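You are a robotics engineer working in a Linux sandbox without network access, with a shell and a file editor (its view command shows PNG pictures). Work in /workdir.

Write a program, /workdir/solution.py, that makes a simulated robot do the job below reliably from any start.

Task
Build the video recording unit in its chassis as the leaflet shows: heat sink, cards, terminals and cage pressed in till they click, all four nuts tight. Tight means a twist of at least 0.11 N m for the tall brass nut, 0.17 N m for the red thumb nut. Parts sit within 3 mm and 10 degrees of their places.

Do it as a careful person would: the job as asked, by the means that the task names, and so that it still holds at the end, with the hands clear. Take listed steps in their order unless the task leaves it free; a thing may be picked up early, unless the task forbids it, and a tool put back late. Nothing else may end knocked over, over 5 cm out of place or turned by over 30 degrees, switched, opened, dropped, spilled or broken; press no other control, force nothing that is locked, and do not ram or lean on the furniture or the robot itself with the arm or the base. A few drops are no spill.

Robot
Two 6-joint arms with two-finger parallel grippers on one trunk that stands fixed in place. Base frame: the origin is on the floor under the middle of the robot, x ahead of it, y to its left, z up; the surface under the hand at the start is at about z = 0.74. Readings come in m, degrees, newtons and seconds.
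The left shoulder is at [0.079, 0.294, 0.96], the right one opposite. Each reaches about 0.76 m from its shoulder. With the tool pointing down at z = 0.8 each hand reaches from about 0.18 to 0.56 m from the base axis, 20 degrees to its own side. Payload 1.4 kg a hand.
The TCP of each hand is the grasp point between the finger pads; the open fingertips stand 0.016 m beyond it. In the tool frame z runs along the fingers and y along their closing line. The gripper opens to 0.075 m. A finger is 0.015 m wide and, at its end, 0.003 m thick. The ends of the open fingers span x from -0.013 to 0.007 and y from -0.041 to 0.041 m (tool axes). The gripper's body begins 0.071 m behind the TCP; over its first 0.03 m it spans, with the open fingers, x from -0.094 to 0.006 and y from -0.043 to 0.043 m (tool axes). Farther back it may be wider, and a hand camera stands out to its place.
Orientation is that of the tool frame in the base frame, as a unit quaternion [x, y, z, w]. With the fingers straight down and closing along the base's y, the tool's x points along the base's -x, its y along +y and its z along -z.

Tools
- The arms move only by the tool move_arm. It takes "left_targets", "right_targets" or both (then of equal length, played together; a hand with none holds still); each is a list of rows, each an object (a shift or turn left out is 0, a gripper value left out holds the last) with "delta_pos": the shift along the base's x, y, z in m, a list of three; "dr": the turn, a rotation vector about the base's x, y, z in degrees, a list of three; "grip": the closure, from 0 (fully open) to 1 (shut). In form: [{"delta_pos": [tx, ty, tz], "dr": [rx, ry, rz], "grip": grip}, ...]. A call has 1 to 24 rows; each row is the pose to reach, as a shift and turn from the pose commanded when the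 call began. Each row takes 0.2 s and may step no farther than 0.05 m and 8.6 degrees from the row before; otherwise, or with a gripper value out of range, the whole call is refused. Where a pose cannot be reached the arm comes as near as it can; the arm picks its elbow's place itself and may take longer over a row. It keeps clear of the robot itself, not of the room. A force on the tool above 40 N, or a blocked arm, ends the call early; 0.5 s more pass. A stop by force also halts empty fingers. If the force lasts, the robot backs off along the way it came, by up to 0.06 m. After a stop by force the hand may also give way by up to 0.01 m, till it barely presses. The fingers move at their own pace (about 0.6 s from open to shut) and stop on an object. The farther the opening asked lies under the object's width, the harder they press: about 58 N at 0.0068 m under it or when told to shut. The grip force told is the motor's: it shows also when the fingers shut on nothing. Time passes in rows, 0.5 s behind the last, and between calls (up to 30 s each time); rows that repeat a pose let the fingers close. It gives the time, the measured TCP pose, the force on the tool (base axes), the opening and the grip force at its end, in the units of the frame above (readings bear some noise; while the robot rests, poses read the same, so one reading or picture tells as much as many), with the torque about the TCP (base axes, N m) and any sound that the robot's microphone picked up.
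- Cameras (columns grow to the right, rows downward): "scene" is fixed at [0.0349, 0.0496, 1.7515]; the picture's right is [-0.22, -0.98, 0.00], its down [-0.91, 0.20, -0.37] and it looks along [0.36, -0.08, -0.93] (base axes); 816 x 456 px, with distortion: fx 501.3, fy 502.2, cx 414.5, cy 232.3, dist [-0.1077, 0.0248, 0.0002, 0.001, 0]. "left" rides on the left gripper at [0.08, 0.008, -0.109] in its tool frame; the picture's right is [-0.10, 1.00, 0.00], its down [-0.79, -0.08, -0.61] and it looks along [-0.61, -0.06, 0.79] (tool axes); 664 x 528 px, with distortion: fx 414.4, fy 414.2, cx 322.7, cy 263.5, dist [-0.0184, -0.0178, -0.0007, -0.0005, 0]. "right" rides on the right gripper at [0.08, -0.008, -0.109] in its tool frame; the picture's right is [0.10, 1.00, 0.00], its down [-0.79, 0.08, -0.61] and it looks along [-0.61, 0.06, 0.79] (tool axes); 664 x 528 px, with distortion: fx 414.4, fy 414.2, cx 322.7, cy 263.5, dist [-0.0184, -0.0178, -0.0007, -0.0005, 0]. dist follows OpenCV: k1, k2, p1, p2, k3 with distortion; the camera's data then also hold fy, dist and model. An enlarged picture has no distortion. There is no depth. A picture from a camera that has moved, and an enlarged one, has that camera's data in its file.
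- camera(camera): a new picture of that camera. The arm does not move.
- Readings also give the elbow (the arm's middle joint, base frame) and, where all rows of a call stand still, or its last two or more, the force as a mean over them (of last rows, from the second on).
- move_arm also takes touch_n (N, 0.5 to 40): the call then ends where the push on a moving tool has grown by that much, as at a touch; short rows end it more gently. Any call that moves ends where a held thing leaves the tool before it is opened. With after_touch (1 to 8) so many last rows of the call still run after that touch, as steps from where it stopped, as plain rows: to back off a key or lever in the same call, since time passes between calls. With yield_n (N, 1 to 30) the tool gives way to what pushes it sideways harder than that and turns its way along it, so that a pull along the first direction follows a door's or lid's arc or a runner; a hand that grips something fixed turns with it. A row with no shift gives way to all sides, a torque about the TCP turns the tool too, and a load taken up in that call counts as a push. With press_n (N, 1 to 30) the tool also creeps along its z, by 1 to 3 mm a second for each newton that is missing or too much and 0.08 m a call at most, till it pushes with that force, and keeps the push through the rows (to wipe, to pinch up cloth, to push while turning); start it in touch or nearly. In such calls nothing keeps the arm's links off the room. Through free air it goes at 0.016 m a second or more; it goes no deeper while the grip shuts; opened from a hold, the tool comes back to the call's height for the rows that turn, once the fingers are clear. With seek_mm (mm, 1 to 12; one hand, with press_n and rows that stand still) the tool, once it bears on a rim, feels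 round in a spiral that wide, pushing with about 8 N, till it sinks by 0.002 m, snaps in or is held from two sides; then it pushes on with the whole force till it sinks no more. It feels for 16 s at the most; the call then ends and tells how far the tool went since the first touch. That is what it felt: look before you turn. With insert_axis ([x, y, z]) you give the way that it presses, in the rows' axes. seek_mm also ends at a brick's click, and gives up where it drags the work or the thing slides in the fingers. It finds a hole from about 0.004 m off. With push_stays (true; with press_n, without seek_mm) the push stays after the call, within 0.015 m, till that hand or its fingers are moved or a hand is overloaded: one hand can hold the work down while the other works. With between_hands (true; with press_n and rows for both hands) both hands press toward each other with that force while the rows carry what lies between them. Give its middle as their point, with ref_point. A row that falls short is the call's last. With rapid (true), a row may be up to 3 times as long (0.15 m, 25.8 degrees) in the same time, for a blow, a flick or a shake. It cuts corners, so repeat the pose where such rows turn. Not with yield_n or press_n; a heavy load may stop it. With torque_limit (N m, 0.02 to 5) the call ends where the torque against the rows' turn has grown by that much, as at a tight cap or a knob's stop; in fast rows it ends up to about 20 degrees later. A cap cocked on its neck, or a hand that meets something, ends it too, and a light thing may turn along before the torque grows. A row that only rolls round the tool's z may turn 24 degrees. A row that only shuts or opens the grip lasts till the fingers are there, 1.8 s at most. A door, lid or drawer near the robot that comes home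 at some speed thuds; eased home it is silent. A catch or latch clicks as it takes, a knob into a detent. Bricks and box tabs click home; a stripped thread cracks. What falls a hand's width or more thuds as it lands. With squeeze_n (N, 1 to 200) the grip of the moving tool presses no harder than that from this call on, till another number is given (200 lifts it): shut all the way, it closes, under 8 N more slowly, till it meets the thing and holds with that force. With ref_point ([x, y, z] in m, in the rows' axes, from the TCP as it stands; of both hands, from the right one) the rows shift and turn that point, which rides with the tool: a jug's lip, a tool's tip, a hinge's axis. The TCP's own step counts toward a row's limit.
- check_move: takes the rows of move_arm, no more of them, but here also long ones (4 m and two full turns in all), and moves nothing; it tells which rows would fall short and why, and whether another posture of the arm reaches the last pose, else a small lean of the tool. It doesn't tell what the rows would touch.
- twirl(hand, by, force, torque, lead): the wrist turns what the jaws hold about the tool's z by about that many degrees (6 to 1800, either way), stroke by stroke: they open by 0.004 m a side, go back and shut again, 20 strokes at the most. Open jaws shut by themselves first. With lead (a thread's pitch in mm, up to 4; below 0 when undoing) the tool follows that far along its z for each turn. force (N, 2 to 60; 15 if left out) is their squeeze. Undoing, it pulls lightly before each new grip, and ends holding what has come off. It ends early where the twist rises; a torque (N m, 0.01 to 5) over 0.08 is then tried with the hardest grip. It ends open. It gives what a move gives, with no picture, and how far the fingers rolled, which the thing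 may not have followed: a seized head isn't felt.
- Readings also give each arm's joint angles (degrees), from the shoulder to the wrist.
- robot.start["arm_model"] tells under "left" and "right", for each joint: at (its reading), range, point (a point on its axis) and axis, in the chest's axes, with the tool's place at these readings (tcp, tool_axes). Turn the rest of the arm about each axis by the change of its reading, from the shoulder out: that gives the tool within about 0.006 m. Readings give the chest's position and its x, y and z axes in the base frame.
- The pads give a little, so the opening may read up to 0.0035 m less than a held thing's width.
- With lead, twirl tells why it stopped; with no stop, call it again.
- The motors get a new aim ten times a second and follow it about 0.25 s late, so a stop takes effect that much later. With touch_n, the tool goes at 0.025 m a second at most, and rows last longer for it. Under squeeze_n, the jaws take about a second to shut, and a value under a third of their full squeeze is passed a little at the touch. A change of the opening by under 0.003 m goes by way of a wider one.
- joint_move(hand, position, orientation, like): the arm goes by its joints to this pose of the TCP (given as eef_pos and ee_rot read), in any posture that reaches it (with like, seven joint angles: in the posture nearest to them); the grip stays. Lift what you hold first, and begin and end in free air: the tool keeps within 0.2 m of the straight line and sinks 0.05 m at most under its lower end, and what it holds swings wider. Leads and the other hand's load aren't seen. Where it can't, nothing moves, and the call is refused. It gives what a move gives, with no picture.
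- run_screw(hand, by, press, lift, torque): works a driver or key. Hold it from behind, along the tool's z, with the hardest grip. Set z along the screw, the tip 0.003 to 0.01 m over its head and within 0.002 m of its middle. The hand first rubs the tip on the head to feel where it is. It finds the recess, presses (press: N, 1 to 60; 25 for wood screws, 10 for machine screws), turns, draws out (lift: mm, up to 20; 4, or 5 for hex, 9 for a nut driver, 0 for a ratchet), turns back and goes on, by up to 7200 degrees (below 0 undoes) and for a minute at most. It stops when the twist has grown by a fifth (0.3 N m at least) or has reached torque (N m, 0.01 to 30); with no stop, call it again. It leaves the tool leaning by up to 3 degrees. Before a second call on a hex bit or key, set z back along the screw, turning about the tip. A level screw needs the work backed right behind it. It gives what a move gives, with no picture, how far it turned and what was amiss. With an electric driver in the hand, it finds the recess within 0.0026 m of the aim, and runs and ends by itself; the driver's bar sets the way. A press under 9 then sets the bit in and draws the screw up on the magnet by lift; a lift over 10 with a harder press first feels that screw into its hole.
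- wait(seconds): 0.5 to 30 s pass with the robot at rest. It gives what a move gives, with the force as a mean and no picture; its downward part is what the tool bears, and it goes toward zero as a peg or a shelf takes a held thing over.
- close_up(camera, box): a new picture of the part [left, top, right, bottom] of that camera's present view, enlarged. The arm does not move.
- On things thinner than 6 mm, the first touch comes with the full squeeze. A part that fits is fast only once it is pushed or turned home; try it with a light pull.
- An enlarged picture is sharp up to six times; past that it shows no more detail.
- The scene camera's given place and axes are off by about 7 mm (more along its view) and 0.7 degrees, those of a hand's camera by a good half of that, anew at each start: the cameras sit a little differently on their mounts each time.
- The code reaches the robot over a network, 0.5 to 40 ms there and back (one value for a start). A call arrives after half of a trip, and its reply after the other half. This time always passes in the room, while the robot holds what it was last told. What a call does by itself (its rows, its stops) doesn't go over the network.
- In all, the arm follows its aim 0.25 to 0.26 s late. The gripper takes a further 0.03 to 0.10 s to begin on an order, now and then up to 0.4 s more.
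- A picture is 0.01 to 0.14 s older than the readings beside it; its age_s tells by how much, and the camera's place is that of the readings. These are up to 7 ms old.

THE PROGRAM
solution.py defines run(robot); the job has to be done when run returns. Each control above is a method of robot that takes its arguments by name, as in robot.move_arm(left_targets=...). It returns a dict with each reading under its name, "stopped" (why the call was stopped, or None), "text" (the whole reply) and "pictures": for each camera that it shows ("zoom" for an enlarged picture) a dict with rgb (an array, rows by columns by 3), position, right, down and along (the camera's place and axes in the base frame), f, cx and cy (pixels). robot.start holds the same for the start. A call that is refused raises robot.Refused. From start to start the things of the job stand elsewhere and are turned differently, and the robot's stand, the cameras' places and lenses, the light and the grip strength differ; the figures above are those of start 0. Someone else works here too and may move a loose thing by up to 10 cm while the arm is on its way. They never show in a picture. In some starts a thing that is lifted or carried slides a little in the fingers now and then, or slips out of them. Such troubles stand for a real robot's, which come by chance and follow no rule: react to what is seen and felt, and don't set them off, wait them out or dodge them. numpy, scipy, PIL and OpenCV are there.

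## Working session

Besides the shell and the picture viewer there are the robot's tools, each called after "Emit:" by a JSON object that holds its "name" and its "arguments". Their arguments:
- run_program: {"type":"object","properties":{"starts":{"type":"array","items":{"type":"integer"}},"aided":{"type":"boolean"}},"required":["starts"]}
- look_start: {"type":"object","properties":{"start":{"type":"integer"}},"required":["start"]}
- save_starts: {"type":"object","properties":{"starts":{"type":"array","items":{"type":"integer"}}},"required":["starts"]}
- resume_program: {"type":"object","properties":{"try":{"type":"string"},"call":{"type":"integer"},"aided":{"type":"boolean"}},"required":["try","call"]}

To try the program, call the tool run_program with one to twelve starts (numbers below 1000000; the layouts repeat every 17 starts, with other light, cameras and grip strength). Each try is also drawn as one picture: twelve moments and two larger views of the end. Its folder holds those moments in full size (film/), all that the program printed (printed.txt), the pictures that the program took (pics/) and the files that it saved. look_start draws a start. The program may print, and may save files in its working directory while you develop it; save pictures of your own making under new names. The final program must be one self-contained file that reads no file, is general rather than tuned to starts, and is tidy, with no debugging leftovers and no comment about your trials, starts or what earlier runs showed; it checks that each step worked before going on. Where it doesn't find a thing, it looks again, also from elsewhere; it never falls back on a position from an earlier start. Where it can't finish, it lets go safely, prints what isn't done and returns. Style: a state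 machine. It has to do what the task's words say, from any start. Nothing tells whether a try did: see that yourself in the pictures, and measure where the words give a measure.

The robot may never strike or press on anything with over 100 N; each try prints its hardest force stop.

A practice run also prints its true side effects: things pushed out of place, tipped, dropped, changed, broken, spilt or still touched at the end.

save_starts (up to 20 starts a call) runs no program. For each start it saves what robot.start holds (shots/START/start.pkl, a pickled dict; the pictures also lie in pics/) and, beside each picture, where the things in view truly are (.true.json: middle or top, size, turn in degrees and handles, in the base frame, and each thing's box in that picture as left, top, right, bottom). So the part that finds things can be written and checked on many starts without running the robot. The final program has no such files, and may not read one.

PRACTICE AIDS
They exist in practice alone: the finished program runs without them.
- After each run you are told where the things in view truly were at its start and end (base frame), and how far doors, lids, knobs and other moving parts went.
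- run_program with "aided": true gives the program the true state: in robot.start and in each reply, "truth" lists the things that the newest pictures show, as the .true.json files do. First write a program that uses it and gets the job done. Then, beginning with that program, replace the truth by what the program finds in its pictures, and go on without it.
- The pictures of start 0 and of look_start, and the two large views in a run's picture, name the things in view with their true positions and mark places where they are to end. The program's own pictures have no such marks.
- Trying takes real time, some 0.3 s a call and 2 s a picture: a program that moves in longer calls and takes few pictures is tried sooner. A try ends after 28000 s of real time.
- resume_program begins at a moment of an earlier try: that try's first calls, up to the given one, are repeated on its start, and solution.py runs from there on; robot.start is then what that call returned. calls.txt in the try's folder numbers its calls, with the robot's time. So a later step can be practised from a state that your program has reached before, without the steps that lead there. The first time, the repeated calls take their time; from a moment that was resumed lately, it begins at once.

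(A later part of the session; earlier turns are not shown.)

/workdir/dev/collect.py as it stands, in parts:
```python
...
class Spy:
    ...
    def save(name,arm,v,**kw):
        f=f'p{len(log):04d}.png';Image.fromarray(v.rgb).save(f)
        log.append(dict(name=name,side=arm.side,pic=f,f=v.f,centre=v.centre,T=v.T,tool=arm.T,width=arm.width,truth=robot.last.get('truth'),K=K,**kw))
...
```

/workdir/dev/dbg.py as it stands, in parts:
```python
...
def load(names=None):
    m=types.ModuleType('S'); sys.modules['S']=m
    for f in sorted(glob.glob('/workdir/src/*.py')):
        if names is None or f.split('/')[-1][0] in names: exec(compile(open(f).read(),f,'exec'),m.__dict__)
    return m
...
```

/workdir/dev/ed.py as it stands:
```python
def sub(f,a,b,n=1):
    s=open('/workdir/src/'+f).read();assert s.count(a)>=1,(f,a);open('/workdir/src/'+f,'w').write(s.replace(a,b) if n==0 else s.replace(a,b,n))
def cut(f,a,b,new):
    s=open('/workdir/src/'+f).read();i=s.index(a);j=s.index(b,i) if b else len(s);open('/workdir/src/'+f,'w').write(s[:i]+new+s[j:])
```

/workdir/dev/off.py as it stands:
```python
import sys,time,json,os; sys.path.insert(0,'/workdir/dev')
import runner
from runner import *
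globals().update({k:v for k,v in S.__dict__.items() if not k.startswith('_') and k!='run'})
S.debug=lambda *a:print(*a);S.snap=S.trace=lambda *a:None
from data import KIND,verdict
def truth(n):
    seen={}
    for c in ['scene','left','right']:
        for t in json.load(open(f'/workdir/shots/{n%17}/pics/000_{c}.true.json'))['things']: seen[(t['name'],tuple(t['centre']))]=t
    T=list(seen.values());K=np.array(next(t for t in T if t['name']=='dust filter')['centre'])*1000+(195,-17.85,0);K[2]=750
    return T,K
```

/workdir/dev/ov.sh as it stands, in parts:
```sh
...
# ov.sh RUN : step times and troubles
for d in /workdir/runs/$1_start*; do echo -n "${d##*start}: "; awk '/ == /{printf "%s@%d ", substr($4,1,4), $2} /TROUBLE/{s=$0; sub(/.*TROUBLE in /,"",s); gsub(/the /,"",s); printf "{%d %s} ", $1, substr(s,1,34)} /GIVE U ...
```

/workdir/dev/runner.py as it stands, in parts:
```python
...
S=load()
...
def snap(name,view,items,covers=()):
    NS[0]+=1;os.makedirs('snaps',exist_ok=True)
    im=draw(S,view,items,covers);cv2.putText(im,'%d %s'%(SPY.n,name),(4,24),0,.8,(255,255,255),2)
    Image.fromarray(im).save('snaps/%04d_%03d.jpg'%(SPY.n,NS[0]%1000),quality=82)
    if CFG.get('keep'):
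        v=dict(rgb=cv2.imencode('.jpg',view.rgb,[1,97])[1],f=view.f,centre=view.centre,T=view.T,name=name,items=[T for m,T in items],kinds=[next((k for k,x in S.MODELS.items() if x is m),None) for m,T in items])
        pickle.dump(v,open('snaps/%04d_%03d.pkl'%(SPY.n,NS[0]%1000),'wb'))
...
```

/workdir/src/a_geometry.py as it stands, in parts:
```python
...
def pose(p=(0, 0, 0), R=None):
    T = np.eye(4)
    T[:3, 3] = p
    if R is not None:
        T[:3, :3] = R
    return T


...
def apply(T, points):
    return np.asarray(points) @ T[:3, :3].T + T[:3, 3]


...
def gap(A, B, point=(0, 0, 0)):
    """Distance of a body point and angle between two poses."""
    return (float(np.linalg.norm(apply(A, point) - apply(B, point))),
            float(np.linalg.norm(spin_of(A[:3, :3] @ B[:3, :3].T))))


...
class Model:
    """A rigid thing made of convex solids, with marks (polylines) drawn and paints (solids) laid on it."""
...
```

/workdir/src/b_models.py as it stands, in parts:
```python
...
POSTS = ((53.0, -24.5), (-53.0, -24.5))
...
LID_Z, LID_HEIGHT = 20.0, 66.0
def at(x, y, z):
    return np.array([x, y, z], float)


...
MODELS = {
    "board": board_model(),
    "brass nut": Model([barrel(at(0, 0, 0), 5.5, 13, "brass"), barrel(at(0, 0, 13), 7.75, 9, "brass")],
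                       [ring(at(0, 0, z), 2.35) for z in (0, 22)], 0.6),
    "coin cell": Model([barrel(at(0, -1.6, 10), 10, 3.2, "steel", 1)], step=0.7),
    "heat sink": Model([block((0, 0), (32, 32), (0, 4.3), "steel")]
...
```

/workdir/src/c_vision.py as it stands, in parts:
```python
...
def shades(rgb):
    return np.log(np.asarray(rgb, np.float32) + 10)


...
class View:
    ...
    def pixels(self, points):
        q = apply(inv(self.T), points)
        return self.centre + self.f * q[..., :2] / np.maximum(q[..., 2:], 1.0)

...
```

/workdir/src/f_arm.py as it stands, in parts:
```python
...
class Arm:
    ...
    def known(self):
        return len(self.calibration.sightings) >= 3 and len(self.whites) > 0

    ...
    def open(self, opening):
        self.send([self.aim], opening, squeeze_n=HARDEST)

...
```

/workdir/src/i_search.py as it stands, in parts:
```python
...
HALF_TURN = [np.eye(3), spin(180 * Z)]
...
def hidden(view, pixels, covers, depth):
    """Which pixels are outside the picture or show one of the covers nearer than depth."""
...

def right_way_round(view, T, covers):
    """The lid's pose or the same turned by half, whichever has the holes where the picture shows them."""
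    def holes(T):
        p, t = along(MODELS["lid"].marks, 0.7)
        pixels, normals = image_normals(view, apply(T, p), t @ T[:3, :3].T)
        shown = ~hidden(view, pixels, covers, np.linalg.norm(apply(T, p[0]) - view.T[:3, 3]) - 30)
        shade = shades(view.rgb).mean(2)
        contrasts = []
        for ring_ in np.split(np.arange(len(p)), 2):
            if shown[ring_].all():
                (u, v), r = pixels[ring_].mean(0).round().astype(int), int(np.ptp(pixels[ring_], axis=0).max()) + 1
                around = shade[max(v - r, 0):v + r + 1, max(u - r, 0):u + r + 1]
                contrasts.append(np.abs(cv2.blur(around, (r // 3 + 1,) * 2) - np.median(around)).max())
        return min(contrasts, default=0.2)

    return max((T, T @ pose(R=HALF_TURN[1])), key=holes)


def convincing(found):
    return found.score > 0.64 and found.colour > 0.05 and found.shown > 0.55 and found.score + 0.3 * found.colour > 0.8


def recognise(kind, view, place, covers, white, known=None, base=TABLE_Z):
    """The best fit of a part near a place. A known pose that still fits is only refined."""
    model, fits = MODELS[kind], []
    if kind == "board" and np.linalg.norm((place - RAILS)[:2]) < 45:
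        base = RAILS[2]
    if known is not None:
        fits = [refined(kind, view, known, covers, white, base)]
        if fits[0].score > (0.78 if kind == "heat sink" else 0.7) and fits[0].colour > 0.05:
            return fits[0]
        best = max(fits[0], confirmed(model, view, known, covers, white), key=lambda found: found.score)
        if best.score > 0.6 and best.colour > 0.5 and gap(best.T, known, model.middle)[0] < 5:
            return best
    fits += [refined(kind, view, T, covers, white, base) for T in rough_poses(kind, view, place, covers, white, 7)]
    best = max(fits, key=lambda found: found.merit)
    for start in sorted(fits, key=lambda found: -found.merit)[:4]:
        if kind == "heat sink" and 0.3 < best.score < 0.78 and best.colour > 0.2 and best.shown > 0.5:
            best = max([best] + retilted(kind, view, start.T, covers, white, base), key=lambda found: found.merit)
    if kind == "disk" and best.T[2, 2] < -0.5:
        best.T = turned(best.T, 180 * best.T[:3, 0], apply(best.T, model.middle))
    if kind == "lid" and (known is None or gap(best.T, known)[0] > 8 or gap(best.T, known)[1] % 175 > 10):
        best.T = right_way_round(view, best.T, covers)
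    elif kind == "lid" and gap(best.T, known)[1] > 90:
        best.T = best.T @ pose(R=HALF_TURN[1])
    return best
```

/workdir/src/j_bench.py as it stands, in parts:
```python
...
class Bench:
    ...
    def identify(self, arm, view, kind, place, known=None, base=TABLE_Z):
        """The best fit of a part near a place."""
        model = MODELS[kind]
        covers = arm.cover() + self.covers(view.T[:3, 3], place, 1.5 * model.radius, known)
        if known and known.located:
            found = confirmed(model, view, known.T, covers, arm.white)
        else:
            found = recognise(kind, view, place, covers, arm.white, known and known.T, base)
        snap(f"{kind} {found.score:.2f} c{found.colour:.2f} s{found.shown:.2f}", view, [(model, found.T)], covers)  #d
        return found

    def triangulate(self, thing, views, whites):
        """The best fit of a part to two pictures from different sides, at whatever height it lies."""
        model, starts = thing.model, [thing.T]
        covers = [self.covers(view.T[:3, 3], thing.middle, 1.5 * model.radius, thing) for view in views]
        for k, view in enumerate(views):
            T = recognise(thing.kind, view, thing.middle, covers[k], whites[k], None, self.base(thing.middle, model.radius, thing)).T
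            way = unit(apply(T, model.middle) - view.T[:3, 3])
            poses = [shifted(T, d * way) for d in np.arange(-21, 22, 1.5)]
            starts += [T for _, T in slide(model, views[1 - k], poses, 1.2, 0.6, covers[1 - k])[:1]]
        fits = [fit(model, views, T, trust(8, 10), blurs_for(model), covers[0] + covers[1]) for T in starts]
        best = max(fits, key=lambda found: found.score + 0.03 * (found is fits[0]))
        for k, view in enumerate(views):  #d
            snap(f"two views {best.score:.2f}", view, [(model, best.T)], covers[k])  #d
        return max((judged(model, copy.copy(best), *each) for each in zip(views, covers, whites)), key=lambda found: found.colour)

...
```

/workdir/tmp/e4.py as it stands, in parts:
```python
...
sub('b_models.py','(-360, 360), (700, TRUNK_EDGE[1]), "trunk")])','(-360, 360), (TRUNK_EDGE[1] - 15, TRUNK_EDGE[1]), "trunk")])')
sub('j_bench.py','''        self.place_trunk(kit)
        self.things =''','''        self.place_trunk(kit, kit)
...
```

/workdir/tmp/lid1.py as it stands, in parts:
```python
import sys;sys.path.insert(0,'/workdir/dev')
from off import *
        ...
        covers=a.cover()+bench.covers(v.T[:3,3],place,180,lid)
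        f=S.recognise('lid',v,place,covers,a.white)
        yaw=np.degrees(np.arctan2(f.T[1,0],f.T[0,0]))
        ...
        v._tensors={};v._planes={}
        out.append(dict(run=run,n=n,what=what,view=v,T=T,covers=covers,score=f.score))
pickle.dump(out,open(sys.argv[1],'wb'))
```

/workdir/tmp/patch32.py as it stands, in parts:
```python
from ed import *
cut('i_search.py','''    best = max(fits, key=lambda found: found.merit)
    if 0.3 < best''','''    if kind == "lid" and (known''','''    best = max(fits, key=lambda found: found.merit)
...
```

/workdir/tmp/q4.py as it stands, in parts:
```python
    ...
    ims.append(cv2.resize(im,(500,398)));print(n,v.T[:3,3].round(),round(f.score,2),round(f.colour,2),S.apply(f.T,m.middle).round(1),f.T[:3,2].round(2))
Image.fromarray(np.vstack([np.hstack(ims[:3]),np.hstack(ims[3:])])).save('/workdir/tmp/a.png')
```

```bash
cd /workdir; sed -i "s/f=S.recognise('lid',v,place,covers,a.white)/f=S.recognise('lid',v,place,covers,a.white,lid.T if what=='seen' else None)/; s/out.append(dict/f.score>0.6 and out.append(dict/" tmp/lid1.py; (python tmp/lid1.py tmp/lid_a.pkl runs/030_start* runs/028_start* > tmp/lid_a.txt 2>&1 &) ; python tmp/lid1.py tmp/lid_b.pkl runs/029_start* runs/027_start{15,16,18,19,21,22,23,24,3,30,9} > tmp/lid_b.txt 2>&1; sleep 15; cat tmp/lid_a.txt tmp/lid_b.txt | grep -v " ok"; ls -la tmp/lid_?.pkl
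cat > tmp/lid2.py <<'E'
import sys;sys.path.insert(0,'/workdir/dev')
from off import *
from builtins import print
D=pickle.load(open('tmp/lid_a.pkl','rb'))+pickle.load(open('tmp/lid_b.pkl','rb'))
print(len(D))
ims=[]
for d in D:
    v,T=d['view'],d['T'];row=[]
    for sx,sy in((1,1),(-1,1),(1,-1),(-1,-1)):
        g=np.stack(np.meshgrid(np.arange(-10,10.1,.5),np.arange(-10,10.1,.5),[0]),-1)[:,:,0]+(53*sx,-24.5*sy,S.LID_HEIGHT)
        px=v.pixels(S.apply(T,g));im=cv2.remap(v.rgb,np.float32(px),None,cv2.INTER_LINEAR)
        im=np.clip(im.astype(float)*110/max(np.median(im),20),0,255).astype(np.uint8)
        hid=S.hidden(v,px.reshape(-1,2),d['covers']+[(S.Model(S.MODELS['lid'].solids[5:],halo=.5),T)],(S.apply(T,g[20,20])-v.T[:3,3])@v.T[:3,2]-12).reshape(41,41)
        im[hid&(np.indices((41,41)).sum(0)%4==0)]=(255,0,0)
        row.append(im)
    im=np.vstack([np.zeros((12,82,3),np.uint8),np.vstack([np.hstack(row[:2]),np.hstack(row[2:])])]);im=cv2.copyMakeBorder(im,0,2,0,4,0)
    cv2.putText(im,'%d %s %s'%(len(ims),d['run'][9:],d['what'][0]),(0,10),0,.35,(255,255,0),1);ims.append(im)
while len(ims)%17: ims.append(ims[0]*0)
Image.fromarray(np.vstack([np.hstack(ims[k:k+17]) for k in range(0,len(ims),17)])).save('tmp/a.png')
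E
python tmp/lid2.py
```

```text
030_start86 945 seen 0.35 89 WRONG
028_start25 306 seen 0.47 104 WRONG
028_start52 94 seen 0.39 82 WRONG
028_start53 233 seen 0.54 -157 WRONG
029_start72 12 lead 0.70 180 WRONG
027_start18 686 seen 0.59 73 WRONG
-rw-r--r-- 1 agent agent 61484692 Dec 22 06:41 tmp/lid_a.pkl
-rw-r--r-- 1 agent agent 57340409 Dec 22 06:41 tmp/lid_b.pkl
112
```

View /workdir/tmp/a.png

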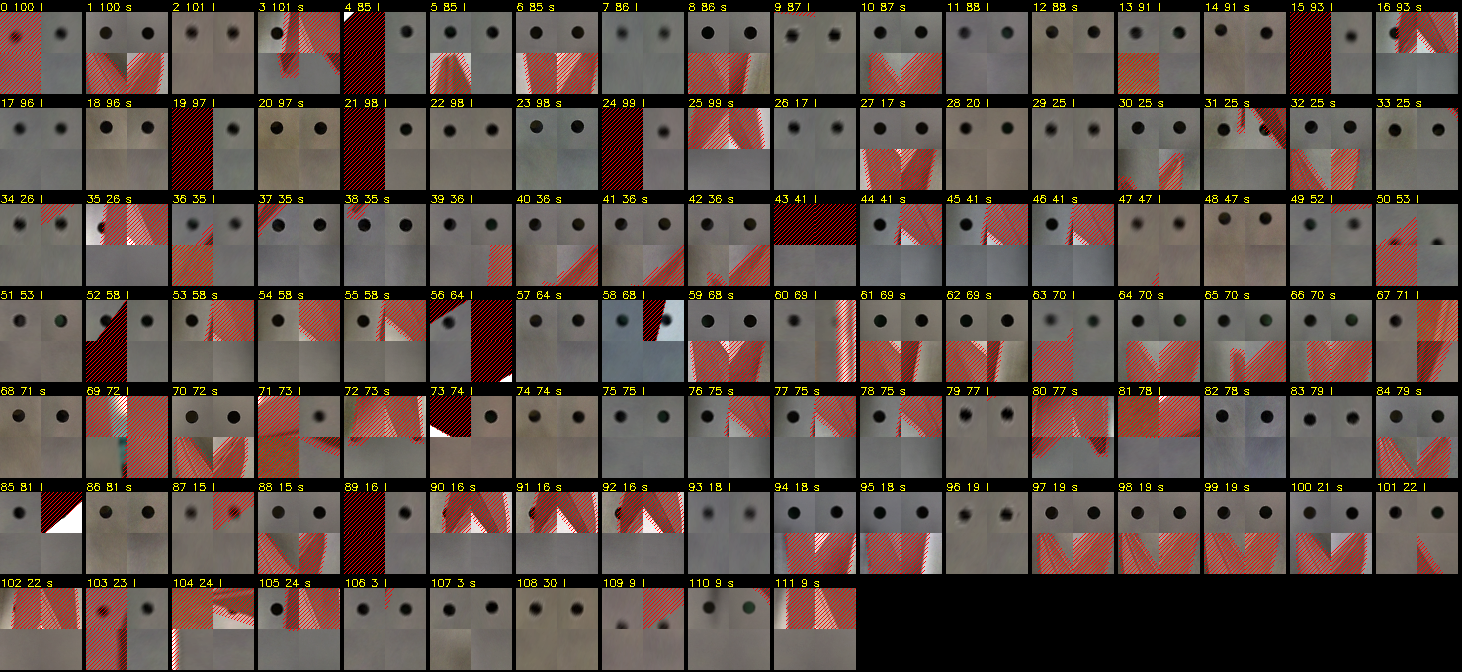

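```bash
cd /workdir; cat > tmp/p40.py <<'E'
from ed import *
cut('i_search.py','def right_way_round(','def convincing(','''def hole_sign(view, T, place, covers):
    """1 if a picture shows a hole at this place of the top of a lid at T, -1 if it shows none, 0 if it cannot tell."""
    grid = np.stack(np.meshgrid(np.arange(-12, 13), np.arange(-12, 13), [0]), -1)[:, :, 0]
    points, radii = apply(T, grid + place), np.linalg.norm(grid, axis=2)
    pixels = view.pixels(points)
    if hidden(view, pixels[radii < 7], [*covers, (MODELS["lid"], T)], (points[12, 12] - view.T[:3, 3]) @ view.T[:3, 2] - 12).any():
        return 0
    shade = cv2.blur(shades(cv2.remap(view.rgb, np.float32(pixels), None, cv2.INTER_LINEAR)).mean(2), (2, 2))
    darkness = cv2.morphologyEx(shade, cv2.MORPH_BLACKHAT, np.ones((11, 11)))
    return int(darkness[radii < 4].max() > 0.3) - int(darkness[radii < 7].max() < 0.15)


def right_way_round(T, views, covers):
    """The lid's pose, turned by half if the pictures show its holes at the other end."""
    def holes(T):
        return sum(hole_sign(view, T, at(*post, LID_HEIGHT), each) for view, each in zip(views, covers) for post in POSTS)

    return max((T, T @ pose(R=HALF_TURN[1])), key=holes)


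''')
cut('i_search.py','''    if kind == "lid" and (known is None''','''        best.T = best.T @ pose(R=HALF_TURN[1])''','''    if kind == "lid" and known is not None and gap(best.T, known)[1] > 90:
''')
sub('j_bench.py','''            found = recognise(kind, view, place, covers, arm.white, known and known.T, base)
''','''            found = recognise(kind, view, place, covers, arm.white, known and known.T, base)
        if kind == "lid":
            found.T = right_way_round(found.T, [view], [covers])
''')
sub('j_bench.py','''        for k, view in enumerate(views):  #d
            snap(f"two views''','''        if thing.kind == "lid":
            best.T = right_way_round(best.T, views, covers)
        for k, view in enumerate(views):  #d
            snap(f"two views''')
E
cat dev/ed.py; PYTHONPATH=dev python tmp/p40.py; tail -12 src/i_search.py
cat > tmp/lid3.py <<'E'
import sys;sys.path.insert(0,'/workdir/dev')
from off import *
from builtins import print
D=pickle.load(open('tmp/lid_a.pkl','rb'))+pickle.load(open('tmp/lid_b.pkl','rb'))
import collections;C=collections.Counter()
for k,d in enumerate(D):
    s=[S.hole_sign(d['view'],T,S.at(*p,S.LID_HEIGHT),d['covers']) for T in(d['T'],d['T']@S.pose(R=S.HALF_TURN[1])) for p in S.POSTS]
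    C[tuple(s)]+=1
    if s[0]+s[1]-s[2]-s[3]<=1 or min(s[:2])<0 or max(s[2:])>0: print(k,d['run'],d['what'],s)
print(C)
E
python tmp/lid3.py
```

```text
def sub(f,a,b,n=1):
    s=open('/workdir/src/'+f).read();assert s.count(a)>=1,(f,a);open('/workdir/src/'+f,'w').write(s.replace(a,b) if n==0 else s.replace(a,b,n))
def cut(f,a,b,new):
    s=open('/workdir/src/'+f).read();i=s.index(a);j=s.index(b,i) if b else len(s);open('/workdir/src/'+f,'w').write(s[:i]+new+s[j:])
        if best.score > 0.6 and best.colour > 0.5 and gap(best.T, known, model.middle)[0] < 5:
            return best
    fits += [refined(kind, view, T, covers, white, base) for T in rough_poses(kind, view, place, covers, white, 7)]
    best = max(fits, key=lambda found: found.merit)
    for start in sorted(fits, key=lambda found: -found.merit)[:4]:
        if kind == "heat sink" and 0.3 < best.score < 0.78 and best.colour > 0.2 and best.shown > 0.5:
            best = max([best] + retilted(kind, view, start.T, covers, white, base), key=lambda found: found.merit)
    if kind == "disk" and best.T[2, 2] < -0.5:
        best.T = turned(best.T, 180 * best.T[:3, 0], apply(best.T, model.middle))
    if kind == "lid" and known is not None and gap(best.T, known)[1] > 90:
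        best.T = best.T @ pose(R=HALF_TURN[1])
    return best
3 030_start101 seen [0, 0, 0, 0]
50 028_start53 lead [0, -1, -1, 0]
56 028_start64 lead [0, 0, 0, -1]
69 029_start72 lead [0, 0, 0, -1]
71 029_start73 lead [0, 1, 0, 0]
72 029_start73 seen [0, 0, -1, 0]
80 029_start77 seen [0, 0, 0, 0]
109 027_start9 lead [-1, 0, -1, -1]
Counter({(1, 1, -1, -1): 33, (1, 1, 0, 0): 23, (1, 0, -1, -1): 14, (0, 0, -1, -1): 12, (0, 1, -1, 0): 9, (1, 1, -1, 0): 4, (1, 1, 0, -1): 4, (0, 1, -1, -1): 3, (0, 0, 0, 0): 2, (0, 0, 0, -1): 2, (1, 0, 0, -1): 2, (0, -1, -1, 0): 1, (0, 1, 0, 0): 1, (0, 0, -1, 0): 1, (-1, 0, -1, -1): 1})
```

```bash
cd /workdir; cat > tmp/p41.py <<'E'
from ed import *
cut('i_search.py','''    pixels = view.pixels(points)
    if hidden(view, pixels[radii < 7]''','''    darkness = cv2''','''    pixels, depth = view.pixels(points), (points[12, 12] - view.T[:3, 3]) @ view.T[:3, 2] - 12
    unseen = hidden(view, pixels.reshape(-1, 2), [*covers, (MODELS["lid"], T)], depth).reshape(radii.shape)
    if unseen[radii < 4.5].any():
        return 0
    shade = shades(cv2.remap(view.rgb, np.float32(pixels), None, cv2.INTER_LINEAR)).mean(2)
    shade = cv2.blur(np.where(unseen, np.median(shade[~unseen]), shade), (2, 2))
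''')
E
PYTHONPATH=dev python tmp/p41.py; python tmp/lid3.py; cat src/e_world.py; sed -n 120,276p src/c_vision.py
```

```text
3 030_start101 seen [0, 0, -1, 0]
50 028_start53 lead [0, -1, -1, 0]
56 028_start64 lead [0, 0, 0, -1]
69 029_start72 lead [0, 0, 0, -1]
71 029_start73 lead [0, 1, 0, 0]
80 029_start77 seen [0, 0, 0, 0]
109 027_start9 lead [-1, 0, -1, -1]
Counter({(1, 1, -1, -1): 34, (1, 1, 0, 0): 22, (0, 0, -1, -1): 13, (1, 0, -1, -1): 13, (0, 1, -1, 0): 9, (1, 1, 0, -1): 5, (1, 1, -1, 0): 4, (0, 1, -1, -1): 3, (0, 0, 0, -1): 2, (1, 0, 0, -1): 2, (0, 0, -1, 0): 1, (0, -1, -1, 0): 1, (0, 1, 0, 0): 1, (0, 0, 0, 0): 1, (-1, 0, -1, -1): 1})

# ------------------------------------------------------------------------------------------------- free space

GRID_LOW, GRID_SIZE = np.array([-620, -700]), np.array([960, 1400])
RINGS = (0, 1, 2, 3, 5, 8, 12, 18)
HERE = np.eye(4)


def stamp(heights, model, T):
    """Raises a height map (tenths of a mm, one cell for each mm) to the top of a model."""
    for solid in model.solids:
        corners = apply(T, solid.corners)[:, :2] - GRID_LOW
        low, high = (np.clip(np.round(v).astype(int), 0, GRID_SIZE) for v in (corners.min(0), corners.max(0) + 1))
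        x, y = np.ogrid[low[0]:high[0], low[1]:high[1]]
        top, bottom = np.full((x.size, y.size), 1e3), -1e3
        for a, b, c, d in solid.planes @ inv(T):
            level = -(a * (x + GRID_LOW[0]) + b * (y + GRID_LOW[1]) + d - 0.3 * np.hypot(a, b))
            if c >= -1e-6:
                top = np.minimum(top, level / max(c, 1e-6))
            else:
                bottom = np.maximum(bottom, level / c)
        window = heights[low[0]:high[0], low[1]:high[1]]
        window[:] = np.maximum(window, np.where(top > bottom, 10 * top, -1e4))


@functools.cache
def bare_heights():
    heights = np.full(GRID_SIZE, 10 * TABLE_Z, np.int16)
    heights[:int(TABLE_FRONT) - GRID_LOW[0] - 15] = -2000
    stamp(heights, KIT, HERE)
    stamp(heights, SURROUNDINGS, HERE)
    return heights


def ground(points):
    """The height of the mat or the table at these places."""
    x, y = np.asarray(points)[..., 0], np.asarray(points)[..., 1]
    return np.where((x > MAT[0][0]) & (x < MAT[0][1]) & (y > MAT[1][0]) & (y < MAT[1][1]), 0.0, TABLE_Z)


class Relief:
    """The highest thing within each of some distances from every place on the table."""

    def __init__(self, things, alone=False):
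        heights = np.zeros(GRID_SIZE, np.int16) if alone else bare_heights().copy()
        for model, T in things:
            stamp(heights, model, T)
        levels = [heights]
        for r in range(1, RINGS[-1] + 1):
            heights = cv2.dilate(heights, cv2.getStructuringElement((cv2.MORPH_CROSS, cv2.MORPH_RECT)[r % 2], (3, 3)))
            if r in RINGS:
                levels.append(heights)
        self.levels = cv2.merge(levels).reshape(-1, len(RINGS))

    @staticmethod
    def cells(points):
        x, y = (np.clip(points[..., k] + (0.5 - GRID_LOW[k]), 0, GRID_SIZE[k] - 1).astype(np.int32) for k in (0, 1))
        return x * GRID_SIZE[1] + y

    def height(self, points, ring=0):
        return self.levels[self.cells(points), ring] / 10

    def clearance(self, points):
        """How far points are from the nearest thing, up to the widest ring; negative under a surface."""
        over = points[..., 2:].astype(np.float32) - np.float32(0.1) * self.levels.take(self.cells(points), 0)
        nearest = np.minimum(over[..., 0], RINGS[-1])
        for k in range(1, len(RINGS)):
            nearest = np.minimum(nearest, np.maximum(over[..., k], RINGS[k - 1] + 0.5))
        return nearest

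    def room(self, poses, shell):
        """The least clearance, beyond their allowances, of a shell's points at each of a stack of poses."""
        result = [np.zeros(0)]
        count = max(60000 // len(shell), 1)
        for k in range(0, len(poses), count):
            T = np.asarray(poses[k:k + count], np.float32)
            points = shell[:, :3] @ T[:, :3, :3].transpose(0, 2, 1) + T[:, None, :3, 3]
            result.append((self.clearance(points) - shell[:, 3]).min(1))
        return np.concatenate(result)

    def shows(self, eye, points):
        """Whether points are in plain sight from the eye."""
        way = eye - points
        probes = points + np.arange(12, 160, 7)[:, None, None] * way
        return (self.height(probes, 2) < probes[..., 2]).all(0)


def surface(solids, spacing):
    """Points spread over the faces of solids."""
    points = []
    for solid in solids:
        for a, b, c in solid.corners[ConvexHull(solid.corners).simplices]:
            n = int(2 * max(np.linalg.norm(b - a), np.linalg.norm(c - a)) / spacing) + 1
            u, v = np.array([(i, j) for i in range(n + 1) for j in range(n + 1 - i)]).T[..., None] / n
            points.append(a + u * (b - a) + v * (c - a))
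    ridges = along([ridge for solid in solids for ridge in solid.ridges()], spacing)[0]
    points = np.vstack([ridges, *points])
    first = np.unique(np.floor(points / spacing), axis=0, return_index=True)[1]
    return np.vstack([solid.corners for solid in solids] + [points[first]])


def shell_of(points, allowance):
    return np.c_[points, np.broadcast_to(allowance, len(points))].astype(np.float32)


@functools.cache
def hand_parts(side, rough):
    """Points on one finger and on the rest of the hand, each with the clearance that it needs at the least."""
    finger, body = finger_solids(0)[len(FINGER) - 1:], body_solids(side)
    if rough:
        points = [np.unique(np.vstack([s.corners for s in solids]), axis=0) for solids in (finger[:4], body[:1] + body[3:])]
        points[0] = np.vstack([points[0], along([r for s in finger[:4] for r in s.ridges() if np.ptp(r[:, 2]) > 1], 9)[0]])
    else:
        points = [np.vstack([surface(finger[:2], 3), surface(finger[2:], 7)]), surface(body, 9)]
    return [shell_of(p, np.interp(-p[:, 2], (-16, 0, 15, 60, 200), (0, 0.3, 1.5, 3.5, 6))) for p in points]


def hand_shell(side, width, rough=False):
    """Points on the hand, with its fingers at one opening or at each of several."""
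    finger, body = hand_parts(side, rough)
    finger = np.vstack([finger + np.float32([0, each / 2, 0, 0]) for each in np.atleast_1d(width)])
    return np.vstack([finger, finger * np.float32([1, -1, 1, 1]), body])


def swept_shell(side, width):
    """The hand with its fingers anywhere between an opening and the widest one."""
    return hand_shell(side, np.linspace(width, WIDEST, 2 + int(max(WIDEST - width, 0) // 12)))

    def edge_planes(self, level):
        """For each of some directions, how much more a pixel is an edge with that normal than its surroundings."""
        if level not in self._planes:
            planes = [edge_strength(self.tensor(level), k * np.pi / DIRECTIONS) for k in range(DIRECTIONS)]
            self._planes[level] = np.array([p - 0.5 * cv2.blur(p, (9, 9)) for p in planes])
        return self._planes[level]

    def crossings(self, pixels, normals, reach):
        """Edges met along each normal within reach pixels: their offsets and their strengths (0 to 1)."""
        level = int(np.clip(np.log2(max(reach, 1) / 6), 0, 3))
        scale = 2 ** level
        steps = np.arange(-np.ceil(reach / scale) - 1, np.ceil(reach / scale) + 1.1, 0.7)
        grid = (pixels[:, None] / scale + steps[:, None] * normals[:, None]).astype(np.float32)
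        J = cv2.remap(self.tensor(level), grid[..., 0], grid[..., 1], cv2.INTER_CUBIC)
        nx, ny = normals[:, :1], normals[:, 1:]
        across = np.maximum(J[..., 0] * nx * nx + 2 * J[..., 1] * nx * ny + J[..., 2] * ny * ny, 1e-10)
        share = np.clip(across / (np.abs(J[..., 0] + J[..., 2]) + 1e-9), 0, 1)
        g = np.log(across)
        before, here, after = g[:, :-2], g[:, 1:-1], g[:, 2:]
        strength = (across / (across + EDGE_CONTRAST ** 2) * share ** 4)[:, 1:-1]
        strength = np.where((here > before) & (here >= after), strength, 0)
        offset = steps[1:-1] + 0.35 * np.clip((after - before) / np.maximum(2 * here - before - after, 1e-6), -1, 1)
        best = np.argsort(-strength, axis=1)[:, :5]
        return scale * np.take_along_axis(offset, best, 1), np.take_along_axis(strength, best, 1)


def seen_edges(model, T, view, covers=(), most=600):
    """The model's edge points and tangents (model frame) that show in a view. covers: (model, pose) in front."""
    eye = apply(inv(T), view.T[:3, 3])
    p, t = model.outline(eye)
    sight = (p - eye) / np.linalg.norm(p - eye, axis=1, keepdims=True)
    keep = view.inside(view.pixels(apply(T, p))) & (np.abs((sight * t).sum(1)) < 0.97)
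    keep &= apply(inv(view.T) @ T, p)[:, 2] > 20
    p, t = p[keep], t[keep]
    if len(p) > 3 * most:
        pick = np.random.default_rng(0).permutation(len(p))[:3 * most]
        p, t = p[pick], t[pick]
    for other, where in [(model, T), *covers]:
        if len(p):
            local = inv(where) @ T
            keep = ~other.hides(apply(local, eye), apply(local, p), -0.12 if other is model else other.halo)
            p, t = p[keep], t[keep]
    return p, t


def image_normals(view, points, tangents):
    here = view.pixels(points)
    d = view.pixels(points + 0.1 * tangents) - here
    return here, d[:, ::-1] * (1, -1) / (np.linalg.norm(d, axis=1, keepdims=True) + 1e-12)


def pixel_rates(view, points, normals, about):
    """How far each point moves along its image normal for a shift (mm) and a turn (degrees) about a point."""
    q = apply(inv(view.T), points)
    g = view.f / q[:, 2:] * np.c_[normals, -(normals * q[:, :2]).sum(1) / q[:, 2]] @ view.T[:3, :3].T
    return np.c_[g, np.radians(np.cross(points - about, g))]


def nearest_crossing(offsets, strengths, now, sigma):
    """Soft choice among the edges met: the way still to go, and how much it counts."""
    w = strengths * np.exp(-0.5 * ((offsets - now[:, None]) / sigma) ** 2)
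    total = w.sum(1)
    return (w * offsets).sum(1) / (total + 1e-9) - now, total / (total + 0.3)


def uncrowded(pixels, cell):
    """Weights that let all the points in one cell of the picture count as one."""
    _, which, counts = np.unique(np.round(pixels / cell) @ (1, 1e4), return_inverse=True, return_counts=True)
    return 1 / counts[which]


def trust(shift, turn):
    """Information matrix of a pose known to so many mm and degrees (numbers or triples)."""
    return np.diag(1 / np.r_[np.broadcast_to(shift, 3), np.broadcast_to(turn, 3)].astype(float) ** 2)


class Fit:
    """A pose, the share of the model's edges found there, their number and the information on the pose:
    in all, and from the pictures alone."""

    def __init__(self, T, score=0.0, count=0, info=None, seen=None):
        self.T, self.score, self.count, self.info, self.seen = T, score, count, info, seen


def fit(model, views, T, prior, blurs=(2.0, 1.0, 0.5, 0.25), covers=(), about=None, anchor=None, most=600):
    """Pulls a model onto the edges in the views, from far (blurs, in mm) to near.

    prior is the information on the pose anchor (T if none), for shifts of and turns about the point about.
    Edges may show a little outside or inside their places, so in each view the model may seem farther or nearer.
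    """
    anchor = T if anchor is None else anchor
    local = model.middle if about is None else apply(inv(T), about)
    result, farther = Fit(T, info=prior), np.zeros(len(views))
    for blur in blurs:
        groups = []
        for k, view in enumerate(views):
            p, t = seen_edges(model, T, view, covers, most)
            if len(p) > 3:
                ray = (apply(T, p.mean(0)) - view.T[:3, 3]) * EDGE_BIAS / max(np.linalg.norm(p.std(0)), 6)
                world = apply(T, p) + farther[k] * ray
                pixels, normals = image_normals(view, world, t @ T[:3, :3].T)
                sigma = max(blur * view.f / np.median(apply(inv(view.T), world)[:, 2]), 0.7)
                groups.append((k, ray, p, pixels, normals, sigma, view.crossings(pixels, normals, 3 * sigma)))
        if not groups:
            return Fit(T, info=prior)
        for _ in range(5):
            centre, found = apply(T, local), []
            H = block_diag(prior, np.eye(len(views)))
            b = -H @ np.r_[centre - apply(anchor, local), spin_of(T[:3, :3] @ anchor[:3, :3].T), farther]
            for k, ray, p, pixels, normals, sigma, (offsets, strengths) in groups:
                world = apply(T, p) + farther[k] * ray
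                now = ((views[k].pixels(world) - pixels) * normals).sum(1)
                way, weight = nearest_crossing(offsets, strengths, now, sigma)
                J = pixel_rates(views[k], world, normals, centre + farther[k] * ray)
                J = np.c_[J, np.outer(J[:, :3] @ ray, np.arange(len(views)) == k)]
                w = weight / (1.5 * sigma) ** 2 * min(1.0, 150 / len(p))
                H += J.T @ (J * w[:, None])
                b += J.T @ (w * way)
                found.append((strengths * np.exp(-0.5 * ((offsets - now[:, None]) / (1.3 * sigma)) ** 2)).max(1))
            step = 1.3 * np.linalg.solve(H, b)
            T, farther = shifted(turned(T, step[3:6], centre), step[:3]), farther + step[6:]
        shares = np.concatenate([uncrowded(pixels, 2 * sigma) for _, _, _, pixels, _, sigma, _ in groups])
        info = H[:6, :6] - H[:6, 6:] @ np.linalg.solve(H[6:, 6:], H[6:, :6])
        result = Fit(T, float(np.average(np.concatenate(found), weights=shares)), len(shares), info, info - prior)
    return result


def evidence(model, found, view, covers):
    """How much speaks for a fit: its score, weighed by the length of the edges that it explains."""
    points = apply(found.T, seen_edges(model, found.T, view, covers, 2000)[0])
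    cell = max(1.5, model.radius / 30) * view.f / np.linalg.norm(apply(found.T, model.middle) - view.T[:3, 3])
    return len(np.unique(np.round(view.pixels(points) / cell), axis=0)) * (found.score - 0.3)


def slide(model, view, poses, reach, cell, covers=(), most=250):
    """Slides each pose across the picture by up to reach mm, in steps of about cell mm: [(score, pose)], best first."""
    depth = np.linalg.norm(apply(poses[0], model.middle) - view.T[:3, 3])
    level = int(np.clip(np.round(np.log2(cell * view.f / depth)), 0, 4))
    scale = 2 ** level
    r = int(np.ceil(reach * view.f / depth / scale))
    planes = np.pad(view.edge_planes(level), ((0, 0), (r + 1, r + 1), (r + 1, r + 1)))
    windows = np.lib.stride_tricks.sliding_window_view(planes, (2 * r + 1, 2 * r + 1), (1, 2))
    results = []
    for T in poses:
        p, t = seen_edges(model, T, view, covers, most)
        if len(p) < 12:
            continue
        pixels, normals = image_normals(view, apply(T, p), t @ T[:3, :3].T)
        direction = np.round(np.arctan2(normals[:, 1], normals[:, 0]) / np.pi * DIRECTIONS).astype(int) % DIRECTIONS
        u, v = np.round(pixels / scale).astype(int).T + 1
        weight = np.bincount(direction)[direction] ** -0.4
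        scores = np.tensordot((weight / weight.sum()).astype(np.float32), windows[direction, v, u], 1)
        dv, du = np.unravel_index(scores.argmax(), scores.shape)
        way = view.T[:3, :3] @ [du - r, dv - r, 0] * scale * np.median(apply(inv(view.T) @ T, p)[:, 2]) / view.f
        results.append((float(scores.max()), shifted(T, way)))
    return sorted(results, key=lambda item: -item[0])
```

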